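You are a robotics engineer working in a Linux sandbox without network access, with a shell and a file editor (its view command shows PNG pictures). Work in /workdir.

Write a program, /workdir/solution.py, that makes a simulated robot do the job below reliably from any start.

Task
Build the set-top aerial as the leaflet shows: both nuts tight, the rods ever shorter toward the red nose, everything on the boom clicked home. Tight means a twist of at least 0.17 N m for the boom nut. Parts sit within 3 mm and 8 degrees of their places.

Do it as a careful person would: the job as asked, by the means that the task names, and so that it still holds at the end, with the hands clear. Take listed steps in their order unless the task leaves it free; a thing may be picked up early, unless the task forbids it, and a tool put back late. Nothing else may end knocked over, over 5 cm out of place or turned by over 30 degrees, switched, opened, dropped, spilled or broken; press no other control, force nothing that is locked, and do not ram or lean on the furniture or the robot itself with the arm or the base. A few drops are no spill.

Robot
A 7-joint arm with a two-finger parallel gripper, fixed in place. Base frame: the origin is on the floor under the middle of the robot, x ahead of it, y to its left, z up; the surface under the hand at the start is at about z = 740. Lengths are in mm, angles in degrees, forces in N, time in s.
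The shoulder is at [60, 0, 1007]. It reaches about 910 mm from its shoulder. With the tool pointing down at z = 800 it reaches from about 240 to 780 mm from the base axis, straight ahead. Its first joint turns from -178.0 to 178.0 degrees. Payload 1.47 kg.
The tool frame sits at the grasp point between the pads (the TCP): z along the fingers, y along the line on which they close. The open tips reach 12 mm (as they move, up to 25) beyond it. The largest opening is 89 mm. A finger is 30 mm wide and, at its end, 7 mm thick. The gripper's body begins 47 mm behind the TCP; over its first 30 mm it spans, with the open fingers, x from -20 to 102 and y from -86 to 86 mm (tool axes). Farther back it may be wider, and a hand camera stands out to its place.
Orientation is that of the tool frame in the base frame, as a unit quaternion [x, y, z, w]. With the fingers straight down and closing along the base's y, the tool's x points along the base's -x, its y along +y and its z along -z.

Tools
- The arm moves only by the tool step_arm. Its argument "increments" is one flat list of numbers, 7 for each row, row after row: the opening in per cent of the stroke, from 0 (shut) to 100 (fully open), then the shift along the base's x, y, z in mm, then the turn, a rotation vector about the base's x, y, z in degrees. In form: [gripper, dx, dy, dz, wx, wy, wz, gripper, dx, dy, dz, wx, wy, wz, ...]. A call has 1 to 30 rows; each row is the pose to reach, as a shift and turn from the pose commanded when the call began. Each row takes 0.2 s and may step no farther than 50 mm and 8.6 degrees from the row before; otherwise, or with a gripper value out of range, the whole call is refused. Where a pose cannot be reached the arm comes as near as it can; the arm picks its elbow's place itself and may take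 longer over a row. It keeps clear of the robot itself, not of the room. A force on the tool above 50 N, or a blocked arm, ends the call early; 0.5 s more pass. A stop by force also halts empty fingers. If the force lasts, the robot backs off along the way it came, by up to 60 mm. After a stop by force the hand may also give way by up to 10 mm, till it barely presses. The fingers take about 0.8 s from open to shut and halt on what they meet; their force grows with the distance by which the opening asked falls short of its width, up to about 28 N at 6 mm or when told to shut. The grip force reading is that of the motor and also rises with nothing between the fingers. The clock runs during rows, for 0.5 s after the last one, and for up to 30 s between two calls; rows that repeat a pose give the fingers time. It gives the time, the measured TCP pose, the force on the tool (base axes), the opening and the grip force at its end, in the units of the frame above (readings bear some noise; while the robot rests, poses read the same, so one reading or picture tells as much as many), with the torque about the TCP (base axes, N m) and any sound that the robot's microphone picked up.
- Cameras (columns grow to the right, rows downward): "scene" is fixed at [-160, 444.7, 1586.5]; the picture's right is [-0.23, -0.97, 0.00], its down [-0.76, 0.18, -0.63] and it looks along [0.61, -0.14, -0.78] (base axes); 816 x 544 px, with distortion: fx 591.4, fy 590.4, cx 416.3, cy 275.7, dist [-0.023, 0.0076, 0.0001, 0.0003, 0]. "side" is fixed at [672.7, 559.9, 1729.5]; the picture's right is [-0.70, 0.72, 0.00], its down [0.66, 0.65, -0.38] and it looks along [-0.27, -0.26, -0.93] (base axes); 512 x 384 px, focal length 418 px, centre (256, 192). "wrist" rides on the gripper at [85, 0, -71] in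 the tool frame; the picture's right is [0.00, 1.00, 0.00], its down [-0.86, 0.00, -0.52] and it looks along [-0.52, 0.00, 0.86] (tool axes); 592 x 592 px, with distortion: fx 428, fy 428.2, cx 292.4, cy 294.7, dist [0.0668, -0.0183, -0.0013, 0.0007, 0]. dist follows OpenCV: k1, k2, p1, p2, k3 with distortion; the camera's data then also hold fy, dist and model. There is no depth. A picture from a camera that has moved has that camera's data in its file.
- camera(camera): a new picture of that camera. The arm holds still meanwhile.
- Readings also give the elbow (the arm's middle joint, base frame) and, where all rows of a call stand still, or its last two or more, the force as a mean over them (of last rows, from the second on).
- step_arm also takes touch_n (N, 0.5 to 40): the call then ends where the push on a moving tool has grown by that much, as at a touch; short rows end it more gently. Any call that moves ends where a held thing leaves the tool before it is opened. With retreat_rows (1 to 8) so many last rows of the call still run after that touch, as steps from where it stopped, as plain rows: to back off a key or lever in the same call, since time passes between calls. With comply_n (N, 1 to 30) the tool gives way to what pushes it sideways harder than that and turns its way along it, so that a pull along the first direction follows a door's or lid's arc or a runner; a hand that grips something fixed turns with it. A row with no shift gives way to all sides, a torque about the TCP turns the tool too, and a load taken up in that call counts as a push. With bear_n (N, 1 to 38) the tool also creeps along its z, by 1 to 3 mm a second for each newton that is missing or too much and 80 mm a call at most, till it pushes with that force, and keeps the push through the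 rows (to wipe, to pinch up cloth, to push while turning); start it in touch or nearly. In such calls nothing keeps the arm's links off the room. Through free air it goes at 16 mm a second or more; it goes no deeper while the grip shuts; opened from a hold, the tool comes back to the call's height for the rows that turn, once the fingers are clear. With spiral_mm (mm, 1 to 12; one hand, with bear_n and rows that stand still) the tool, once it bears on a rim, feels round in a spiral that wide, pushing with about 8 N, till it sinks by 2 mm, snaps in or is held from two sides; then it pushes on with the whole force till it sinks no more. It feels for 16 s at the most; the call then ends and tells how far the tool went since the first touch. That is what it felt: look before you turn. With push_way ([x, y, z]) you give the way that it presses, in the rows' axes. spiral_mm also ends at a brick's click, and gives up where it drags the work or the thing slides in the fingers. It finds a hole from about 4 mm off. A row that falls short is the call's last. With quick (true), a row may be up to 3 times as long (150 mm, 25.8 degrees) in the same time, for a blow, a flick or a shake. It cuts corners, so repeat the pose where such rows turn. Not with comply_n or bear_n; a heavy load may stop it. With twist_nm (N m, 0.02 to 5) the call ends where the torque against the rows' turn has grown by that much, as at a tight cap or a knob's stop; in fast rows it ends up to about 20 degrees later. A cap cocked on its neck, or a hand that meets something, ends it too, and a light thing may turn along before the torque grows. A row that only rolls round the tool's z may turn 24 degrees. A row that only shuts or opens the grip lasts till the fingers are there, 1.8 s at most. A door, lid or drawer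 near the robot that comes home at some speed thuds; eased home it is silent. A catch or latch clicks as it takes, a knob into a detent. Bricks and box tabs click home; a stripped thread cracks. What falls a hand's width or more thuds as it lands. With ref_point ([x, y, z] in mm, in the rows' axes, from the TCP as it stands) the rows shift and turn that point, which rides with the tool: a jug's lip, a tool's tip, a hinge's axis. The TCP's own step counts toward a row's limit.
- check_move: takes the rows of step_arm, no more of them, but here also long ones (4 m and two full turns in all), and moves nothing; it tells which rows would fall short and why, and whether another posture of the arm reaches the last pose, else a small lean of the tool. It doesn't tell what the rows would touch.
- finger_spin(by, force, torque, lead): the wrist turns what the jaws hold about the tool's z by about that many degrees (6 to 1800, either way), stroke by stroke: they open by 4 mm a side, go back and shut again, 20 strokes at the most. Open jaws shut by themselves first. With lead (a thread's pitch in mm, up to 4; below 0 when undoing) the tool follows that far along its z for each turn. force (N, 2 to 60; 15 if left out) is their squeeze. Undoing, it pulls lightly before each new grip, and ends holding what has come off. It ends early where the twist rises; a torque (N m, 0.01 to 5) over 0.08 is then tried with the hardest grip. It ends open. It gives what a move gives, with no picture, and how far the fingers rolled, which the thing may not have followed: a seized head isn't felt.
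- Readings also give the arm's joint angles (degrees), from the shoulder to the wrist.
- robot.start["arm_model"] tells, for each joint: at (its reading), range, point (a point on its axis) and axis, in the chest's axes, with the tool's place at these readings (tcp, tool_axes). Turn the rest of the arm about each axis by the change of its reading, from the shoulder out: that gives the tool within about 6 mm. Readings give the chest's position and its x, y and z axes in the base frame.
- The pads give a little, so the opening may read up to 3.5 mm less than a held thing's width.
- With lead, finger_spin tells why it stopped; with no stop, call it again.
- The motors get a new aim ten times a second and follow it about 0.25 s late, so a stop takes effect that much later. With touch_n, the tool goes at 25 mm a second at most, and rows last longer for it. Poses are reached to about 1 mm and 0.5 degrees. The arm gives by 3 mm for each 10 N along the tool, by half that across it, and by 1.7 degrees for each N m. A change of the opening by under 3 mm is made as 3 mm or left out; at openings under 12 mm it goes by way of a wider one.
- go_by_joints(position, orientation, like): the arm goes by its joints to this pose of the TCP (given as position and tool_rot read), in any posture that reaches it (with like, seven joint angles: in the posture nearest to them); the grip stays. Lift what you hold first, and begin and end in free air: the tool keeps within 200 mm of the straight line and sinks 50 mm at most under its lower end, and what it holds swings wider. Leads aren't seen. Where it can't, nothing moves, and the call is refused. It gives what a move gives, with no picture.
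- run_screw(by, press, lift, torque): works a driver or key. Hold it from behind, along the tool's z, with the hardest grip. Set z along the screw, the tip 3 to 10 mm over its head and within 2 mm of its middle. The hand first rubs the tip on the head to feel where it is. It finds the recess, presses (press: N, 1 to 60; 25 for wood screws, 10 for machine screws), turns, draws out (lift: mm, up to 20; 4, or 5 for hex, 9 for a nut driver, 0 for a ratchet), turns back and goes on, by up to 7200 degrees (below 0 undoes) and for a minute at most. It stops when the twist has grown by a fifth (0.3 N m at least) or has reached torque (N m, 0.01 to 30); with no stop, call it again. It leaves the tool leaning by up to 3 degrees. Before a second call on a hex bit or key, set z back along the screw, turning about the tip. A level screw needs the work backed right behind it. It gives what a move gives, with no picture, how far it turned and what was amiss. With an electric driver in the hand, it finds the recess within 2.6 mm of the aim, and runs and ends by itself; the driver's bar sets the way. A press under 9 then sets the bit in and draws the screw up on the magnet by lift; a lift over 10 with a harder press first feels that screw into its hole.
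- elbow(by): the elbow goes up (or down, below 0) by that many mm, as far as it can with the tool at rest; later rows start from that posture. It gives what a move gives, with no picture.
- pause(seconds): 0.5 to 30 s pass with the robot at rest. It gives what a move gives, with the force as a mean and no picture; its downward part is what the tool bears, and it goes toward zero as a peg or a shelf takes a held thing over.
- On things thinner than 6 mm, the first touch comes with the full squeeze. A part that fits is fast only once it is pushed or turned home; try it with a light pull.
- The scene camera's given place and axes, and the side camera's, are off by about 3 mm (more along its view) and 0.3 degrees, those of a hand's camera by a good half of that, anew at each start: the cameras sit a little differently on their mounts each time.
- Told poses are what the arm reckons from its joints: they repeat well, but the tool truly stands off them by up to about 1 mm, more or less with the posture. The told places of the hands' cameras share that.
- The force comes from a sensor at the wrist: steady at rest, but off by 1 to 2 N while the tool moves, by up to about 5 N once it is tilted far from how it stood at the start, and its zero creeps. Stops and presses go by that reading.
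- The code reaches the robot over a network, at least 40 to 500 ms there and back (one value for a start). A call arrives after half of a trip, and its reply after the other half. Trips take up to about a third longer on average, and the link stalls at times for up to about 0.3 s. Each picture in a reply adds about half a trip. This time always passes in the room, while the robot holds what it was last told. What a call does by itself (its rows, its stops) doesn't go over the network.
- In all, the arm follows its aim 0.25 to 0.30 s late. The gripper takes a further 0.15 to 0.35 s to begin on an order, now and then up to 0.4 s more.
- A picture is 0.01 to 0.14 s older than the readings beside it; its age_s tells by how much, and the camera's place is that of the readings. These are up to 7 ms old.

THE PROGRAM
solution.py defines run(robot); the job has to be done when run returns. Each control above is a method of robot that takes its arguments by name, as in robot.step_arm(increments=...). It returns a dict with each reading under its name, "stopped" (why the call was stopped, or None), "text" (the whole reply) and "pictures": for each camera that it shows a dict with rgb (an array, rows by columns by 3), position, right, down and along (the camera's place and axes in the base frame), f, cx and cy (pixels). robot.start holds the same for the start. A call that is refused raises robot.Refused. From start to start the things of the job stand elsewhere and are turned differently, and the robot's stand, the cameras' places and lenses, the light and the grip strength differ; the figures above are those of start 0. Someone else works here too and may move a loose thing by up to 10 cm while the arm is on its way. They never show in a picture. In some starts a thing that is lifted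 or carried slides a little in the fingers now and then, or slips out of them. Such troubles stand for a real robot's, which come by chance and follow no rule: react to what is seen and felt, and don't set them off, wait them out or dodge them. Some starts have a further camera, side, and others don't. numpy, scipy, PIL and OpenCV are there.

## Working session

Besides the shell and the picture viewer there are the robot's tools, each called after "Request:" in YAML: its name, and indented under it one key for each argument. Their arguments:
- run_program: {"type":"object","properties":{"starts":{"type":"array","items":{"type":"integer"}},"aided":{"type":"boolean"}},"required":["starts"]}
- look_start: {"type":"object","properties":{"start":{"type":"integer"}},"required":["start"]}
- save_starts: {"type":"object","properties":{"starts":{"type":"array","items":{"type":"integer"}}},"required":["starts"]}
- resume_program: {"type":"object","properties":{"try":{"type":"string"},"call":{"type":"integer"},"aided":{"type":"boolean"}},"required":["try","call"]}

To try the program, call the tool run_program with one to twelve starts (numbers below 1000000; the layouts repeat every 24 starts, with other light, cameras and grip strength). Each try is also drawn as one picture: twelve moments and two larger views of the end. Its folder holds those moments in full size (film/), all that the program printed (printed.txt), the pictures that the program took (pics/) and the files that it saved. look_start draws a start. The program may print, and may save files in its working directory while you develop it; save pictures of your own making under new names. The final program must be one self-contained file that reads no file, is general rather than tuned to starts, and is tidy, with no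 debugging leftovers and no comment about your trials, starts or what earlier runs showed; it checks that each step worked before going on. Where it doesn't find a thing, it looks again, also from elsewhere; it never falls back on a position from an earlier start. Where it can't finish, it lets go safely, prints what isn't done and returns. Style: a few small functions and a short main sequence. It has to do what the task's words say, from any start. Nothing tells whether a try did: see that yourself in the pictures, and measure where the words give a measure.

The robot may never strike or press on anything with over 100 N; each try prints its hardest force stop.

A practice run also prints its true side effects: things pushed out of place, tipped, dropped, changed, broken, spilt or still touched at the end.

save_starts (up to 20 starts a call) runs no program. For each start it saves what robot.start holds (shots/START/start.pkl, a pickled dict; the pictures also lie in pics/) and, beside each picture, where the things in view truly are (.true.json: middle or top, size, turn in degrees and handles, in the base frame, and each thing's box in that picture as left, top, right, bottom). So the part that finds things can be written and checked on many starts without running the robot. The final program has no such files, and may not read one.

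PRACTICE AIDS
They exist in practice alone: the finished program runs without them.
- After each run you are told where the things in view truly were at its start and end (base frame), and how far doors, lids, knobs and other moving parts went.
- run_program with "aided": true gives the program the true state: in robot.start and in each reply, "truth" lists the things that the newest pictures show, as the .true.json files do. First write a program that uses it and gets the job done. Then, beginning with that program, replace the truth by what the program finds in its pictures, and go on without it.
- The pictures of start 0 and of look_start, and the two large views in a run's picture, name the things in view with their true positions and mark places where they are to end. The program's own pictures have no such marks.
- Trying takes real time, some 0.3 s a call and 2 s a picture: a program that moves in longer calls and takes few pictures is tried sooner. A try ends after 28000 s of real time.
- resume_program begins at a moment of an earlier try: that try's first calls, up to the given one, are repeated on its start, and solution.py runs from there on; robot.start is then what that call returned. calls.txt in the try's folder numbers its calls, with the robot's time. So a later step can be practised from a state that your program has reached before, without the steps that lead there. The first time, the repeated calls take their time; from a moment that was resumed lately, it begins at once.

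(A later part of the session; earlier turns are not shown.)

```bash
cd /workdir && cat src/g_world.py
```

```text
# ---------------------------------------------------------------- what is known of the scene

ROUGH = (8, 8, 8, 15, 15, 20)
ON_FLOOR = (4, 4, 0.05, 0.01, 0.01, 6)
ON_SEAT = (2, 2, 3, 1, 3, 3)
FINE = (3, 2, 1.5, 1.5)
CLOSE = (12, 8, 5, 3, 2.5, 2, 2)
GOOD_FIT, TIPPED, LEANING = 0.25, 0.85, 0.7
LOW_CARRY = 44


class Part:
    def __init__(self, name):
        self.name, self.shape, self.has_bar = name, SHAPES[name], name in (*RODS, "reflector")
        self.pose, self.flat, self.mounted = None, False, name == "foot"
        self.doubted = self.cluttered = False

    @property
    def place(self):
        return carry(self.pose, self.shape.core)

    @property
    def cloud(self):
        return carry(self.pose, self.shape.cloud)

    def covers(self, point, margin):
        return self.shape.distances(carry(inv(self.pose), [point])).min() < margin


class Scene:
    """The parts and the board, measured with the hand camera."""

    def __init__(self, arm):
        self.arm, self.board, self.tone, self.in_hand = arm, None, None, None
        self.mounting, self.fixtures, self.failed_grasps = np.eye(4), np.zeros((0, 3)), []
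        self.parts = [Part(name) for name in ("foot", "boom", "reflector", *RODS, "box", "lid",
                                              "nut", "nut", "pillar", "pillar")]
        self.foot = self.parts[0]

    def named(self, name):
        return [part for part in self.parts if part.name == name]

    def known(self, but=()):
        return [part for part in self.parts if part.pose is not None and part not in (*but, self.in_hand)]

    def seats(self, step):
        """The poses that a step's part may have when mounted."""
        yaws = range(0, 360, {"boom": 360, "pillar": 15, "nut": 15}.get(step.name, 180))
        return [self.foot.pose @ shift(step.seat) @ turn(Z, yaw) for yaw in yaws]

    def is_seated(self, step, pose):
        """Whether a part at this pose is on its seat, or at least in its guide."""
        return any(norm((pose - seat)[:2, 3]) < 4 and -4 < (pose - seat)[2, 3] < step.entry + 2
                   and norm(turn_between(seat, pose)) < 12 for seat in self.seats(step))

    def to_do(self):
        return [step for step in STEPS
                if not any(part.mounted and self.is_seated(step, part.pose) for part in self.named(step.name))]

    def near(self, point, but):
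        """The known parts that might hide something at a point."""
        return [part for part in self.known(but) if part.covers(point, 70)]

    def hidden(self, part, pose, tool):
        """Whether other parts hide most of a part at this pose from the camera of a tool."""
        points, eye = carry(pose, part.shape.cloud[::3]), (tool @ CAMERA)[:3, 3]
        points = points[np.linalg.norm(points - tool[:3, 3], axis=1) < 130]
        hides = np.zeros(len(points), bool)
        for other in self.near(carry(pose, part.shape.core), [part]):
            hides |= other.shape.hides(carry(inv(other.pose), points), carry(inv(other.pose), eye), 1)
        return hides.mean() > 0.6

    def clutter(self, view, point):
        """The area, in square mm, that unknown things take up on the board round a point."""
        area = self.board.area(-6, 2).reshape(-1, 3)
        area = area[np.linalg.norm((area - point)[:, :2], axis=1) < 42]
        for part in self.known():
            area = area[~part.shape.hides(carry(inv(part.pose), area), carry(inv(part.pose), view.eye), 4)]
        amounts = [colour_at([view], colour, area) for colour in ("metal", "black", "red", "orange", "blue")]
        return 4 * int((np.nan_to_num(amounts).max(0) > 0.6).sum()) if len(area) else 0

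    def candidates(self, name, views):
        """Roughly fitted poses of a part that the views suggest, the best first."""
        shape = SHAPES[name]
        tried = [fit(shape, guess, closest(views, carry(guess, shape.core), 3), ROUGH, (10, 6, 4, 2.5))
                 for guess in guesses(name, views, self.board, self.known())]
        tried.sort(key=lambda pair: -pair[1] * (LEANING if self.laid_flat(name, pair[0]) is None else 1))
        return [pose for pose, _ in tried]

    def identify(self, part, last, candidates, views):
        """Gives a part the best fitting of its last poses, its seats and some candidates; or no pose."""
        shape = part.shape
        steps = [step for step in STEPS if step.name == part.name
                 and any(other.name == step.base and other.mounted for other in self.known())
                 and not any(other.name == step.name and self.is_seated(step, other.pose) for other in self.known())]
        seats = [shift(Z * 3) @ self.seats(step)[0] for step in steps]
        seats = [fit(shape, seat, closest(views, seat[:3, 3], 5), ON_SEAT, (8, 5), self.near(seat[:3, 3], ()))[0]
                 for seat in seats]
        free = [pose for pose in last + candidates
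                if not any(other.covers(carry(pose, shape.core), 2) for other in self.known([self.foot]))]
        fits = [result for result in (self.measure(part, pose, views) for pose in seats + free[:7])
                if self.can_lie(shape, result[0]) or any(alike(result[0], pose, 3, 8) for pose in last)
                or any(self.is_seated(step, result[0]) for step in steps)]
        pose, score, flat = max(fits, key=lambda result: result[1], default=(None, 0, False))
        part.pose, part.flat = (pose if score > GOOD_FIT else None), flat
        NOTE("detect", part.name, round(score, 2), flat, WHERE(self, part))

    def detect(self, parts, views):
        """Looks for parts anywhere in the views; those that aren't found are left without a pose."""
        last = {part: [] if part.pose is None else [part.pose] for part in parts}
        for part in parts:
            part.pose, part.doubted = None, False
        for name, alikes in itertools.groupby(sorted(parts, key=self.parts.index), lambda part: part.name):
            candidates = self.candidates(name, views)
            for part in alikes:
                self.identify(part, last[part], candidates, views)

    def can_lie(self, shape, pose):
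        """Whether a part at this pose rests on something, and is not inside it; a pin may be in a hole."""
        points = carry(pose, shape.cloud[np.abs(shape.cloud[:, :2]).max(1) > 2.5])
        gap = min([(points[:, 2] - self.board.floor(points, 8)).min(),
                   *(part.shape.distances(carry(inv(part.pose), points)).min() for part in self.known())])
        return -3.7 < gap < BATTEN + 3 and self.board.before_leaflet(points.mean(0)[None]) > -8

    def is_propped(self, part, pose):
        """Whether a part at this pose touches another, or a batten."""
        points = np.concatenate([self.fixtures, *(other.cloud for other in self.known([part]))])
        return part.shape.distances(carry(inv(pose), points[points[:, 2] > self.board.top + 2])).min(initial=9) < 3

    def floors(self, name):
        return self.board.top + np.array([0, -BOARD_THICKNESS, *[BATTEN] * (name == "boom")])

    def laid_flat(self, name, pose):
        """The pose laid flat on a floor, if it nearly lies so; else None."""
        flat, corners = settled(SHAPES[name], pose, self.floors(name)), SHAPES[name].corners
        return flat if np.abs(carry(flat, corners) - carry(pose, corners))[:, 2].max() < 4.5 else None

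    def flat_guesses(self, name, pose):
        """How a part that seems to have this pose may lie flat. The boom's shiny sides hide its roll."""
        if name == "boom":
            rolled = [pose @ shift(Z * BOOM_TOP / 2) @ turn(X, roll) @ shift(Z * -BOOM_TOP / 2)
                      for roll in (0, 90, 180, 270)]
            return [settled(SHAPES[name], guess, [floor]) for floor in self.floors(name)
                    for guess in sorted(rolled, key=lambda guess: -guess[2, 2])[:2]]
        return [flat for flat in [self.laid_flat(name, pose)] if flat is not None]

    def measure(self, part, guess, views):
        """Fits a part in several views; gives its pose, the score and whether it lies flat."""
        shape, place, is_boom = part.shape, carry(guess, part.shape.core), part.name == "boom"
        views, others = closest(views, place, 5), self.near(place, [part])
        pose, score = fit(shape, guess, views, ROUGH, (4, *FINE), others)
        score *= LEANING / 2 if is_boom and not self.is_propped(part, pose) else LEANING
        flats = [fit(shape, flat, views, ON_FLOOR, (6 if is_boom else 3, *FINE), others)
                 for flat in self.flat_guesses(part.name, pose)]
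        flat, flat_score = max(flats, key=lambda result: result[1], default=(None, 0))
        if flat_score > score:
            return flat, flat_score * (1 if is_upright(flat) else TIPPED), True
        grounded = dropped(shape, pose, self.floors(part.name))
        return (grounded if abs(grounded[2, 3] - pose[2, 3]) < 3.5 else pose), score, False

    def calibrate(self, views, reaches):
        """Finds how the camera sits on the hand, by making all views agree on the parts."""
        parts = self.known()
        slack = np.concatenate([(3, 3, 3, 0.3, 0.3, 0.3), *[ON_FLOOR if part.flat else ROUGH for part in parts],
                                *[(0.3, 0.3, 0.3, 0.08, 0.08, 0.08)] * len(views)])
        state, first = np.zeros(len(slack)), 6 + 6 * len(parts)
        state[:6] = *self.mounting[:3, 3], *turn_between(np.eye(4), self.mounting)
        for view in views:
            view.pose = view.told @ self.mounting
        for reach in reaches:
            normal, pull = np.diag(slack ** -2.0), -state / slack ** 2
            for (i, part), (j, view) in itertools.product(enumerate(parts), enumerate(views)):
                if match := match_edges(view, part.shape, part.pose, reach, self.near(part.place, [part])):
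                    points, normals, offsets, sure, _ = match
                    eye = -pixel_slopes(view, points, normals, view.eye)
                    slopes = np.c_[eye[:, :3] @ view.pose[:3, :3], eye[:, 3:] @ view.pose[:3, :3],
                                   pixel_slopes(view, points, normals, part.place), eye]
                    index = np.r_[0:6, 6 + 6 * i:12 + 6 * i, first + 6 * j:first + 6 * j + 6]
                    weighted = slopes.T * sure / (1 + (offsets / (reach / 2)) ** 2) ** 2 / 2
                    normal[np.ix_(index, index)] += weighted @ slopes
                    pull[index] += weighted @ offsets
            step = np.linalg.solve(normal, pull)
            state += step
            self.mounting = shift(state[:3]) @ turn(state[3:6])
            for part, move in zip(parts, step[6:first].reshape(-1, 6)):
                part.pose = nudge(part.pose, move, part.place)
            for view, stray in zip(views, state[first:].reshape(-1, 6)):
                view.pose = nudge(view.told @ self.mounting, stray, view.told[:3, 3])

    def calibrate_on_foot(self, views):
        """A first calibration, so that the heights seen can be trusted: the foot rests on the board."""
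        foot = self.foot
        for guess in foot_guesses("foot", views, self.board, ()):
            foot.pose, foot.flat = fit(foot.shape, guess, views, ON_FLOOR, (12, 8, 6))[0], True
            self.calibrate(views, (10, 8, 6, 4, *FINE))
            NOTE("he", self.mounting[:3, 3].round(2), turn_between(np.eye(4), self.mounting).round(2))

    @property
    def ceiling(self):
        """The height above which the hand can go anywhere."""
        tops = [carry(part.pose, part.shape.corners)[:, 2].max() for part in self.known()]
        return max(tops + [self.board.top + STUD_TOP]) + 15

    def relief(self, points):
        """The height that a carried point keeps: low over the board, and in gentle slopes over taller things."""
        low = self.board.top + LOW_CARRY
        tall = np.concatenate([carry(part.pose, part.shape.sparse) for part in self.known()]) + Z * 14
        tall = tall[tall[:, 2] > low]
        slopes = tall[:, 2] - 1.2 * np.maximum(cdist(points[:, :2], tall[:, :2]) - 25, 0)
        return np.maximum(slopes.max(1, initial=low), self.board.leaflet(points))

    def look(self):
        view = self.arm.picture()
        view.pose = view.told @ self.mounting
        self.tone = view.balance(self.tone)
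        return view

    def look_at(self, point, distance, bearings, most=3):
        views, self.arm.opening = [], 100
        for pose in lookouts(self.arm, point, distance, bearings)[:most]:
            self.arm.travel(pose, self.ceiling + 20)
            views.append(self.look())
        return views

    def sweep(self, distance, bearings):
        """Views of the whole board and what is round it."""
        return [view for k, x in enumerate((-0.78, 0, 0.78)) for view in self.look_at(
            carry(self.board.pose, (x * self.board.half[0], 0, self.board.top)), distance, bearings[::(-1) ** k])]

    def strayed(self, views, but):
        """Measures anew the loose parts that the views show; gives those that have left their places."""
        for part in self.known(but):
            if not part.mounted and sum(view.shows(part.place[None], 25)[0] for view in views) > 1:
                pose, score, flat = self.measure(part, part.pose, views)
                if score < 1.5 * GOOD_FIT:
                    NOTE("strayed", part.name, round(score, 2))
                    yield part
                else:
                    part.pose, part.flat = pose, flat

    def foot_shifted(self, views):
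        """Whether the views show the foot's place without the foot in it."""
        foot = self.foot
        views = [view for view in views if foot.pose is not None and view.shows(carry(foot.pose, foot.shape.corners)).mean() > 0.4]
        NOTE("foot", len(views), views and round(fit(foot.shape, foot.pose, views, ON_FLOOR, FINE, self.known([foot]))[1], 2))
        return len(views) > 1 and fit(foot.shape, foot.pose, views, ON_FLOOR, FINE, self.known([foot]))[1] < GOOD_FIT

    def search(self, parts):
        """Looks for parts round their last places, and then everywhere from new sides."""
        places = [part.place for part in parts if part.pose is not None]
        views = [view for place in distinct([(0, place) for place in places], 60)
                 for view in self.look_at(place, 330, (-50, -310, -180, -100, -260))]
        if self.foot_shifted(views):
            self.find_aerial()
        parts = [*parts, *self.strayed(views, parts)]
        for distance, bearings in ((400, (-45, -315)), (340, (-110, -250)), (460, (-25, -180, -335)), (0, ())):
            if views:
                self.detect(parts, views)
            if not (parts := [part for part in parts if part.pose is None]) or not bearings:
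                return
            views += self.sweep(distance, bearings)

    def find_aerial(self):
        """Looks for the foot where it has been shifted to; what is mounted goes with it."""
        foot = self.foot
        views = self.look_at(foot.place, 400, (-50, -310, -180, -100, -260))
        tried = [foot.pose, *foot_guesses("foot", views, self.board, ())]
        pose, score = max((fit(foot.shape, guess, views, (15, 15, *ON_FLOOR[2:]), (24, 16, *CLOSE)) for guess in tried),
                          key=lambda result: result[1])
        NOTE("aerial", round(score, 2), (pose - foot.pose)[:3, 3].round(1))
        if score > GOOD_FIT:
            self.move(foot, pose @ turn(Z, 180 * (pose[:3, 0] @ foot.pose[:3, 0] < 0)))
        for part in self.parts:
            part.doubted &= not part.mounted

    def move(self, part, pose):
        """Notes a part's new pose; the rest of the aerial goes with a mounted part."""
        change = pose @ inv(part.pose)
        for other in self.known():
            if other is part or (part.mounted and other.mounted):
                other.pose = change @ other.pose

    def sight(self, part, view, slack):
        """Fits a part, with what is mounted on it, to one close view; it has to show near its place."""
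        shape, group = part.shape, [part]
        for other in self.known([part]):
            if part.mounted and other.mounted and other.pose[2, 3] > part.pose[2, 3]:
                shape = shape.joined(other.shape, carry(inv(part.pose), other.pose[:3, 3]))
                group.append(other)
        others = self.near(part.place, group) + [other for other in self.parts if other is self.in_hand]
        pose, score = fit(shape, part.pose, [view], slack, CLOSE, others)
        NOTE("sight", part.name, round(score, 2), (carry(pose, part.shape.core) - part.place).round(2), turn_between(part.pose, pose).round(2))
        if score < GOOD_FIT or norm(carry(pose, part.shape.core) - part.place) > 6:
            part.doubted = True
            raise Setback(f"the {part.name} is not where it should be")
        return pose

    def refresh(self, part, view):
        self.move(part, self.sight(part, view, ON_FLOOR if part.flat else (3, 3, 0.7, 2, 2, 3)))

    def inspect(self, part, point):
        """Measures a part before it is taken at a point; anything unknown there first calls for a look round."""
        view = self.look()
        self.refresh(part, view)
        NOTE("clutter", self.clutter(view, point))
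        if not part.cluttered and self.clutter(view, point) > 120:
            part.cluttered = True
            raise Setback("something lies in the way")

    def measure_hold(self, hold, view):
        """Where the held part is in the tool's frame; it may have slid in the fingers."""
        tool, shape = view.tool, self.in_hand.shape
        firm, slid = (fit(shape, tool @ hold, [view], slack, reaches, axes=tool) for slack, reaches in (
            ((1.5, 1, 0.3, 0.1, 0.3, 0.1), CLOSE), ((6, 1, 6, 0.3, 12, 0.3), (24, 16, *CLOSE))))
        apart = np.abs(carry(firm[0], shape.corners) - carry(slid[0], shape.corners)).max()
        pose, score = slid if apart > 2.5 and slid[1] > firm[1] + 0.1 else firm
        NOTE("hold", self.in_hand.name, "slid" if pose is slid[0] else "firm", *((round(r[1], 2), (inv(tool) @ r[0] - hold)[:3, 3].round(2), turn_between(hold, inv(tool) @ r[0]).round(1)) for r in (firm, slid)))
        if score < GOOD_FIT:
            raise Setback("it does not sit in the fingers as it should")
        self.in_hand.pose = pose
        return inv(tool) @ pose

    def note_fixtures(self, views):
        """Notes the board's rim and the wooden battens on it as things to keep clear of."""
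        area = self.board.area(0)
        wood = agreed(views, "wood", area + Z * BATTEN) > 0.5
        wood = cv2.morphologyEx(wood.view(np.uint8), cv2.MORPH_OPEN, disc(9))
        wood = cv2.morphologyEx(wood, cv2.MORPH_CLOSE, np.ones((13, 1))) > 0
        inside = self.board.overhang(area)
        self.fixtures = np.r_[area[wood & (inside < -10)] + Z * BATTEN, area[inside > -CELL / 2 - 1]]

    def find_board(self):
        """Finds the board from the first picture and a look round from high above it."""
        arm, shoulder = self.arm, self.arm.kinematics.shoulder
        views, place = [View(arm.robot.start["pictures"]["wrist"], Shape(finger_solids(arm.gap)))], arm.pose[:3, 3]
        self.tone = views[0].board_tone()
        if self.tone is not None:
            views[0].balance(self.tone)
            with contextlib.suppress(Setback):
                place = Board(views, TABLE).pose[:3, 3]
        out = (place - shoulder) * (1, 1, 0)
        place = at_level(shoulder + unit(out) * np.clip(norm(out), 350, 520), TABLE + 350)
        poses = [shift(place) @ down(arm.bearing(place) + bearing) for bearing in (-60, -180, -300)]
        with contextlib.suppress(Setback):
            arm.call("go_by_joints", position=place.tolist(), like=arm.kinematics.solve(poses[0]).tolist(),
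                     orientation=Rotation.from_matrix(poses[0][:3, :3]).as_quat().tolist())
        for pose in poses:
            arm.travel(pose, TABLE + 200)
            views.append(arm.picture())
        tones = [tone for view in views if (tone := view.board_tone()) is not None]
        if not tones:
            raise Setback("the board is not in sight")
        self.tone = np.median(tones, 0)
        for view in views:
            view.balance(self.tone)
        self.board = Board(views, TABLE + BOARD_THICKNESS)
        return views

    def feel_board(self):
        """Touches a bare spot of the board to learn its height."""
        arm, spot = self.arm, Room(self, None).spots[0]
        pose = shift(spot + Z * tip_reach(20)) @ down(arm.bearing(spot) - 180)
        arm.opening = opening(20)
        arm.travel(shift(Z * 12) @ pose, self.ceiling)
        arm.move(shift(Z * -12) @ pose, pace=2, touch_n=3)
        rise = arm.pose[2, 3] - pose[2, 3]
        NOTE("board", rise)
        arm.follow(shift(Z * 20) @ arm.aim)
        if abs(rise) < 4:
            self.board.top += rise
            for part in self.known():
                part.pose = shift(Z * rise) @ part.pose

    def survey(self):
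        """Finds the board and the parts, and calibrates the camera on them."""
        views = self.find_board()
        for _ in range(2):
            middle = self.board.pose[:3, 3]
            views += self.sweep(380, (-305, -55))
            self.board = Board(views, self.board.top)
            if norm(self.board.pose[:3, 3] - middle) < 50:
                break
        self.calibrate_on_foot(views)
        self.detect(self.parts, views)
        self.note_fixtures(views)
        self.feel_board()
        self.calibrate(views, (4, 3, 2, *FINE[1:]))
        self.detect([part for part in self.parts if not part.flat], views)
        self.search([part for part in self.parts if part.pose is None or not (part.flat and is_upright(part.pose))])
        if self.foot.pose is None:
            raise GiveUp("the foot is nowhere to be seen")
        self.foot.pose = self.foot.pose @ turn(Z, 180 * (self.foot.pose[:3, 0] @ self.board.pose[:3, 0] < 0))
```

```bash
cd /workdir && cat src/h_plan.py
```

```text
# ---------------------------------------------------------------- grips and places

Grip = collections.namedtuple("Grip", "tool width gap cost")
Grip.__doc__ = "The tool's pose in a part's frame, the width held, the opening to come with, a cost."
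ROOM_NEEDED, AMPLE_ROOM, HOVER, OFF_CENTRE, RUN_UP = 1.5, 4, 40, 20, 4
NUT_WRIST = -135
TILTS = (0, 15, -15, 30, -30, 45)
ESCAPES = [0 * X] + [way * far for far in (40, 90, 150) for way in circle(X, Y, 8)]


def tool_at(anchor, closing, tilt, depth, width, aside=0):
    """The tool coming from above with its tips so far past an anchor; a tilt lifts the camera."""
    pose, across = shift(anchor), unit(np.cross(Z, closing))
    pose[:3, :3] = np.transpose([across, closing, np.cross(across, closing)])
    return pose @ turn(Y, tilt) @ shift(aside, 0, depth - tip_reach(width))


def hovering(tool):
    return tool @ shift(0, 0, -HOVER)


def mounting_grips(name):
    """The grips from above that leave the fingers room where the part goes; leaning adds reach."""
    tips, widths, offsets = {
        "pillar": (22, dict.fromkeys(range(0, 180, 15), 20), (0,)),
        "nut": (4.5, dict.fromkeys(range(0, 180, 15), 24), (0,)),
        "boom": (3, {90: 20}, (0, -25, 25, -45, 45)),
        "box": (18, {90: 33.6}, (0,)),
        "lid": (7.5, {90: 34, 0: 24}, (0,)),
        "reflector": (35, {0: 6.8}, (0,)),
    }.get(name, (19.3, {0: 18}, (0,)))
    tilts = (0, 8, -8, 15, -15) if name in (*RODS, "reflector") else (0,)
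    return [Grip(tool_at((x, 0, tips + abs(tilt) / 6.5), turn(Z, yaw + flip)[:3, 0], tilt, 0, width),
                 width, width + spare, abs(x) / 10 + abs(tilt) + cost)
            for (yaw, width), flip, x, tilt in itertools.product(widths.items(), (0, 180), offsets, tilts)
            for spare, cost in ((13, 0), (9, 1), (6, 3))]


def bar_holds(part, pose):
    """Anchor, closing way, depth, width and cost of the holds on a bar beside its saddle."""
    level, end = unit(np.cross(pose[:3, 1], Z)), part.shape.high[1] - 14
    heights = (BAR_HEIGHT,) if part.name in RODS else (22.6, 57.6)
    for z, y, side, lean, depth in itertools.product(heights, {34, 46, min(70, end), end}, (1, -1),
                                                     (0, 10, -10, 15, -15, 20, -20, 30, -30), (5, 3, 1.5)):
        yield (carry(pose, (0, side * y, z)), turn(pose[:3, 1], lean)[:3, :3] @ level, depth, 6.8,
               OFF_CENTRE + abs(lean) / 15 + y / 30 + 5 / depth)


def face_holds(part, pose):
    """The same for the holds across a part's body."""
    shape = part.shape
    if part.name == "reflector" and is_upright(pose):
        yield carry(pose, (0, 0, 57.6)), pose[:3, 0], 20, 6.8, 0
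    body = shape.corners[np.abs(shape.corners[:, 1]) < 18]
    low, high = body.min(0), body.max(0)
    top = pose[2, :3] @ shape.core + np.abs(pose[2, :3]) @ shape.halves[0] + pose[2, 3]
    for way in [Z, *(circle(X, Y, 24)[:12] if shape.round[0].any() else (X, Y))]:
        width, slant = (high - low)[np.abs(way).argmax()], abs(pose[2, :3] @ way)
        anchor = carry(pose, shape.core + way * (way @ ((low + high) / 2 - shape.core)))
        if slant < 0.72 and width < 65 and not (part.has_bar and way[1]):
            yield from ((anchor, pose[:3, :3] @ way, depth, width, slant * 6 + 0.8 + (9 - depth) ** 2 / 30)
                        for depth in (9, 6, 3, 0, -3, -5.5) if anchor[2] - depth < top - 3)


def moving_grips(part, pose):
    """All sorts of grips on a part that lies like this, the plainest first.

    Tilted fingers take a bar with their low corners; where there is no room, their edges take any part.
    """
    holds = [*face_holds(part, pose), *(bar_holds(part, pose) if part.has_bar else ())]
    grips, to_part = [], inv(pose)
    for (anchor, closing, depth, width, cost), flip, tilt in itertools.product(holds, (1, -1), TILTS):
        for aside in (9 * np.sign(tilt),) if cost > OFF_CENTRE else (0, 11, -11):
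            tool = to_part @ tool_at(anchor, closing * flip, tilt, depth, width, aside)
            grips += [Grip(tool, width, width + spare, cost + abs(tilt) / 12 + 4 * (abs(aside) > 9) - spare / 5)
                      for spare in (13, 7, 4.5)]
    return sorted(grips, key=lambda grip: grip.cost)


def pushers(part, way):
    """Grips that hold nothing: a finger tip low behind a part, to push it this way. An open hand reaches under things."""
    cloud, base = part.cloud, part.cloud[:, 2].min()
    for aside, lean, side, yaw, gap in itertools.product((0, 9, -9), (0, 20, 45, -20), (0, 20, -20), range(0, 360, 90), (0, 55)):
        if (not gap or (lean > 0 and yaw % 180)) and (not aside or yaw % 180):
            hand, tool = hand_shape(gap), turn(Z, heading(way)) @ turn(Y, -lean) @ turn(X, side) @ down(yaw)
            tip = carry(tool, (aside, -np.sign(tool[2, 1]) * gap * 0.56, tip_reach(gap)))
            tool = shift(*(part.place - tip)[:2], base + 3 - carry(tool, hand.corners)[:, 2].min()) @ tool
            enter, leave = hand.crossings(carry(inv(tool), cloud), -way[None] @ tool[:3, :3], 0)
            contacts = np.where(leave > enter, enter, np.inf).min(1)
            if contacts.min() < 10 and cloud[contacts.argmin(), 2] < base + 22:
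                yield Grip(inv(part.pose) @ shift(way * (contacts.min() - RUN_UP)) @ tool, gap, gap, 0)


def unlike(pairs, count):
    """The first few pairs whose grips differ by more than their depth and opening."""
    kept = []
    for pair in pairs:
        if not any(alike(pair[0].tool, other, 5, 5) for other in kept):
            kept.append(pair[0].tool)
            yield pair
            if len(kept) == count:
                return


def better_attitudes(part, pose):
    """Lists of attitudes nearer to upright, the best first, each with how far the hand may dip under the part.

    A part left a little short of an attitude tips into it by itself; a flat one only from very near it.
    The hand can dip beside the board, or if the part is let go just above it.
    """
    attitude = shift(-pose[:3, 3]) @ pose
    ups = [attitude[:3, 2] * way for way in ((1, -1) if part.name in EITHER_WAY_UP else (1,))]
    tilt = min(angle(up, Z) for up in ups)
    shorts = (0, 8, 15) if part.name in RODS else (0, 8, 43) if part.name == "boom" else (0, 8)
    for dip, short in itertools.product((0, BOARD_THICKNESS), shorts):
        if tilt < 135 and (not short or tilt > max(30, short + 10)):
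            yield [turn(unit(np.cross(up, Z)), angle(up, Z) - short) @ attitude
                   for up in ups if angle(up, Z) < 135], dip
    if tilt > 135:
        axes = [attitude[:3, k] * way for k in ((1,) if part.has_bar else (0, 1)) for way in (1, -1)]
        tries = list(itertools.product((0, 12, 24, 32), (0, BOARD_THICKNESS), (0,)))
        for short, dip, drop in tries[:4] + [(12, 15, 7), (12, 14, 14)] if part.name in ("nut", "lid") else tries:
            yield [shift(Z * drop) @ turn(axis, tilt - 90 - short) @ attitude for axis in axes
                   if angle((turn(axis, tilt - 90) @ attitude)[:3, 2], Z) < 100], dip


class Room:
    """What the hand and a part in it have to keep clear of."""

    def __init__(self, scene, part, to_come=()):
        self.scene, self.arm, self.board, self.part, self.ceiling = scene, scene.arm, scene.board, part, scene.ceiling
        self.points = np.concatenate([scene.fixtures, *to_come, *(other.cloud for other in scene.known([part]))])
        self.loose = np.concatenate([np.zeros((0, 3)), *(other.cloud for other in scene.known([part]) if not other.mounted)])

    def distance(self, shape, pose, points, most=8):
        local = pose[:3, :3].T @ points.T - (pose[:3, 3] @ pose[:3, :3])[:, None]
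        near = ((local > shape.low[:, None] - most) & (local < shape.high[:, None] + most)).all(0)
        return shape.distances(local[:, near].T).min(initial=most)

    def headroom(self, tool, *gaps):
        """How far the hand stays above the floor and in front of the leaflet behind the board."""
        corners = carry(tool, np.concatenate([hand_shape(gap).corners for gap in gaps]))
        return min((corners[:, 2] - self.board.floor(corners)).min(), self.board.before_leaflet(corners))

    def hand_room(self, grip, pose):
        """The room round the hand when it takes the part at this pose; 0 if it can't."""
        tool = pose @ grip.tool
        if (self.headroom(tool, grip.gap, grip.width) < ROOM_NEEDED
                or self.distance(hand_shape(grip.gap), grip.tool, self.part.shape.cloud) < ROOM_NEEDED
                or self.distance(hand_shape(grip.width), grip.tool, self.part.shape.cloud) < -1):
            return 0
        room = self.distance(hand_shape(grip.gap), tool, self.points)
        failures = sum(alike(tool, other, 8, 20) for other in self.scene.failed_grasps)
        return room if room > ROOM_NEEDED and failures < 2 and self.arm.reaches(tool) else 0

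    def apart(self):
        """The points that the part doesn't touch as it lies."""
        return self.points[self.part.shape.distances(carry(inv(self.part.pose), self.points)).min(1) > 2]

    def clear(self, grip, loaded, points, *stations):
        """Whether the hand, with the part or without it, can go through these stations."""
        hand = hand_shape(grip.width if loaded else grip.gap)
        return all(self.distance(hand, step, points) > ROOM_NEEDED
                   and (not loaded or self.distance(self.part.shape, step @ inv(grip.tool), self.apart) > 0.5)
                   for a, b in zip(stations, stations[1:]) for step in between(a, b, 12))

    def way_out(self, grip, pose, loaded):
        """Stations that take the hand, with the part or without it, to where it can rise freely."""
        tool, points = pose @ grip.tool, self.points if loaded else np.r_[self.points, carry(pose, self.part.shape.cloud)]
        clear = functools.partial(self.clear, grip, loaded, points)
        for first in (shift(Z * 5) @ tool, shift(Z * 2) @ tool) if loaded else (hovering(tool),):
            for aside in ESCAPES if clear(tool, first) else ():
                out = shift(aside) @ first
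                if (clear(first, out, self.arm.raised(out, self.ceiling)) and self.arm.reaches(out)
                        and (top := self.arm.overhead(out, self.ceiling + 30)) and clear(out, top[0])):
                    return first, out
        return None

    def can_take(self, grip, pose, room=ROOM_NEEDED):
        return (self.hand_room(grip, pose) > room
                and self.way_out(grip, pose, False) and self.way_out(grip, pose, True))

    def mounting_grip(self, pose, seats):
        """The best grip with which the part can be taken from a pose to one of its seats, or None."""
        if angle(pose[:3, 2], Z) > 12:
            return None
        rated, wrist = [], NUT_WRIST * (self.part.name == "nut")
        for grip in mounting_grips(self.part.name):
            if (room := self.hand_room(grip, pose)) > ROOM_NEEDED:
                tool = pose @ grip.tool
                rated.append((min(room, 5) - grip.cost - 3 * self.scene.hidden(self.part, pose, hovering(tool))
                              - abs(self.arm.kinematics.solve(tool)[6] - wrist) / 60, grip))
        rated.sort(key=lambda pair: -pair[0])
        return next((grip for _, grip in rated if self.can_take(grip, pose)
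                     and any(self.arm.reaches(shift(Z * 36) @ seat @ grip.tool) for seat in seats)), None)

    def spots(self):
        """Free places on the board within easy reach, the roomiest first."""
        grid = self.board.area(-22, 12).reshape(-1, 3)
        radius = np.linalg.norm((grid - self.arm.kinematics.shoulder)[:, :2], axis=1)
        room = cKDTree(self.points[self.points[:, 2] > self.board.top + 2, :2]).query(grid[:, :2])[0]
        rating = (np.minimum(room, 65) + np.minimum(-self.board.overhang(grid), 55)
                  - np.maximum(np.abs(radius - 500) - 100, 0) / 3)
        if self.part:
            rating -= np.linalg.norm(grid - self.part.place, axis=1) / 14
        rim = self.board.overhang(grid) > -26
        return [spot for chosen, count in ((room > 28, 20), (rim & (room > 28), 12))
                for spot in distinct(zip(rating[chosen], grid[chosen]), 40)[:count]]

    def dip(self, grip, attitude):
        """How far under the part, in this attitude, the hand needs room."""
        hand = np.r_[hand_shape(grip.gap).corners, hand_shape(grip.width).corners]
        return (carry(attitude, self.part.shape.cloud)[:, 2].min() + ROOM_NEEDED + 0.5
                - carry(attitude @ grip.tool, hand)[:, 2].min())

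    def suited(self, grips, attitudes, dip):
        """The grips with which the part can be set down in some of the attitudes, each with those."""
        pairs = ((grip, [attitude for attitude in attitudes if self.dip(grip, attitude) <= dip]) for grip in grips)
        return (pair for pair in pairs if pair[1])

    def turning_grips(self, attitude):
        """A few grips with which the part, left in this attitude, can be turned nearer to upright."""
        lying = settled(self.part.shape, attitude, [0])
        grips = [grip for grip in moving_grips(self.part, lying) if self.dip(grip, lying) <= 0]
        choices = (list(unlike(self.suited(grips, *option), 8)) for option in better_attitudes(self.part, lying))
        return [grip for grip, _ in next(filter(None, choices), [])]

    def resting_poses(self, grip, attitude, berth):
        """Where the part, held like this, can be set down in an attitude, so far from other loose parts."""
        shape, support = self.part.shape, BATTEN * (self.part.name == "boom")
        things = self.points[self.points[:, 2] > self.board.top + support + 2]
        laid = shift(*-carry(attitude, shape.core)[:2], 0) @ dropped(shape, attitude, [support + attitude[2, 3]])
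        for spot, yaw in itertools.product(self.spots, sorted(range(-180, 180, 30), key=abs)):
            pose = shift(spot) @ turn(Z, heading(self.board.pose[:, 1]) - heading(laid[:3, 1]) + yaw) @ laid
            if (self.headroom(pose @ grip.tool, grip.gap, grip.width) > ROOM_NEEDED
                    and self.distance(shape, pose, things) > 4 and self.distance(shape, pose, self.loose, berth + 1) > berth
                    and self.arm.reaches(shift(Z * 220) @ pose @ grip.tool) and self.can_take(grip, pose, 3)):
                yield pose

    def stopover(self, grip, attitude, berth, seats):
        """A resting pose from which the part can be mounted, or else turned further; or None."""
        turning = functools.cache(lambda: self.turning_grips(attitude))
        for pose in itertools.islice(self.resting_poses(grip, attitude, berth), 60):
            lying = settled(self.part.shape, pose, [self.board.top])
            if (self.mounting_grip(lying, seats) if is_upright(lying)
                    else any(self.can_take(other, lying, AMPLE_ROOM + 2) for other in turning())):
                return pose
        return None

    def grips(self):
        return [grip for grip in moving_grips(self.part, self.part.pose)
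                if self.headroom(self.part.pose @ grip.tool, grip.gap, grip.width) > ROOM_NEEDED]

    def best_grips(self):
        """An upright part is best taken by its middle; one that has tipped over may need any grip."""
        return [grip for grip in self.grips if grip.cost < OFF_CENTRE / 2 or not is_upright(self.part.pose)]

    def hems_in(self, seats):
        pose = self.part.pose
        return not (self.mounting_grip(pose, seats) or any(self.can_take(grip, pose, 2.5) for grip in self.best_grips))

    def rearrangement(self, seats, later):
        """A grip, and a pose to set the part down in, that bring it closer to being mountable; or None."""
        pose = self.part.pose
        unturned = [([shift(-pose[:3, 3]) @ pose], dip) for dip in (0, BOARD_THICKNESS)]
        options = [*better_attitudes(self.part, pose), *unturned * (not is_upright(pose))]
        demands = ((self.best_grips, AMPLE_ROOM, 25), (self.best_grips, ROOM_NEEDED, 25), (self.grips, ROOM_NEEDED, 6))
        verdicts = {}

        def takeable(grip, room):
            if id(grip) not in verdicts:
                verdicts[id(grip)] = self.hand_room(grip, pose) if self.can_take(grip, pose) else 0
            return verdicts[id(grip)] > room

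        for (grips, room, berth), (attitudes, dip) in itertools.product(demands, options):
            pairs = (pair for pair in self.suited(grips, attitudes, dip) if takeable(pair[0], room))
            for grip, choice in unlike(pairs, 12 if dip else 6):
                for attitude in choice:
                    if (rest := later.stopover(grip, attitude, berth, seats)) is not None:
                        return grip, rest
        return None

    def slides(self):
        """The shifts that the part is free to make on what it lies on, and that leave it easier to take; best first."""
        part, foot, base, rated = self.part, self.scene.foot, self.part.cloud[:, 2].min(), []
        things = cKDTree(self.points[self.points[:, 2] > base + 3, :2])
        plain = [grip for grip, _ in unlike(zip(self.grips, self.grips), 12)]

        def ease(slide):
            return (min(things.query((part.place + slide)[:2])[0], 35) - norm(slide) / 20
                    + 30 * any(self.can_take(grip, shift(slide) @ part.pose, 3) for grip in plain))

        for way in circle(X, Y, 16):
            for slide in np.arange(6, 103, 8)[:, None] * way:
                place = at_level(part.place + slide, foot.place[2])
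                if (self.distance(part.shape, shift(slide + Z * 1.5) @ part.pose, self.apart) < 0.5
                        or self.board.overhang(place) > max(self.board.overhang(part.place), -25)
                        or (base > self.board.top + 9 and not foot.covers(place, -5))):
                    break
                rated.append((ease(slide), slide))
        now = ease(0 * X)
        return [slide for rating, slide in sorted(rated, key=lambda pair: -pair[0]) if rating > now + 2]

    def shove(self):
        """A finger's pose behind the part, and a shift that pushes the part further into the open; or None."""
        pose, ready = self.part.pose, {}
        for slide in self.slides():
            way = unit(slide).round(4)
            if tuple(way) not in ready:
                ready[tuple(way)] = [grip for grip in pushers(self.part, way)
                                     if self.hand_room(grip, pose) and self.way_out(grip, pose, False)]
            for grip in ready[tuple(way)]:
                end = shift(slide + way * RUN_UP) @ pose @ grip.tool
                if (self.clear(grip, False, self.points, pose @ grip.tool, end) and self.arm.reaches(end)
                        and self.headroom(end, grip.gap) > ROOM_NEEDED):
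                    return grip, slide
        return None
```

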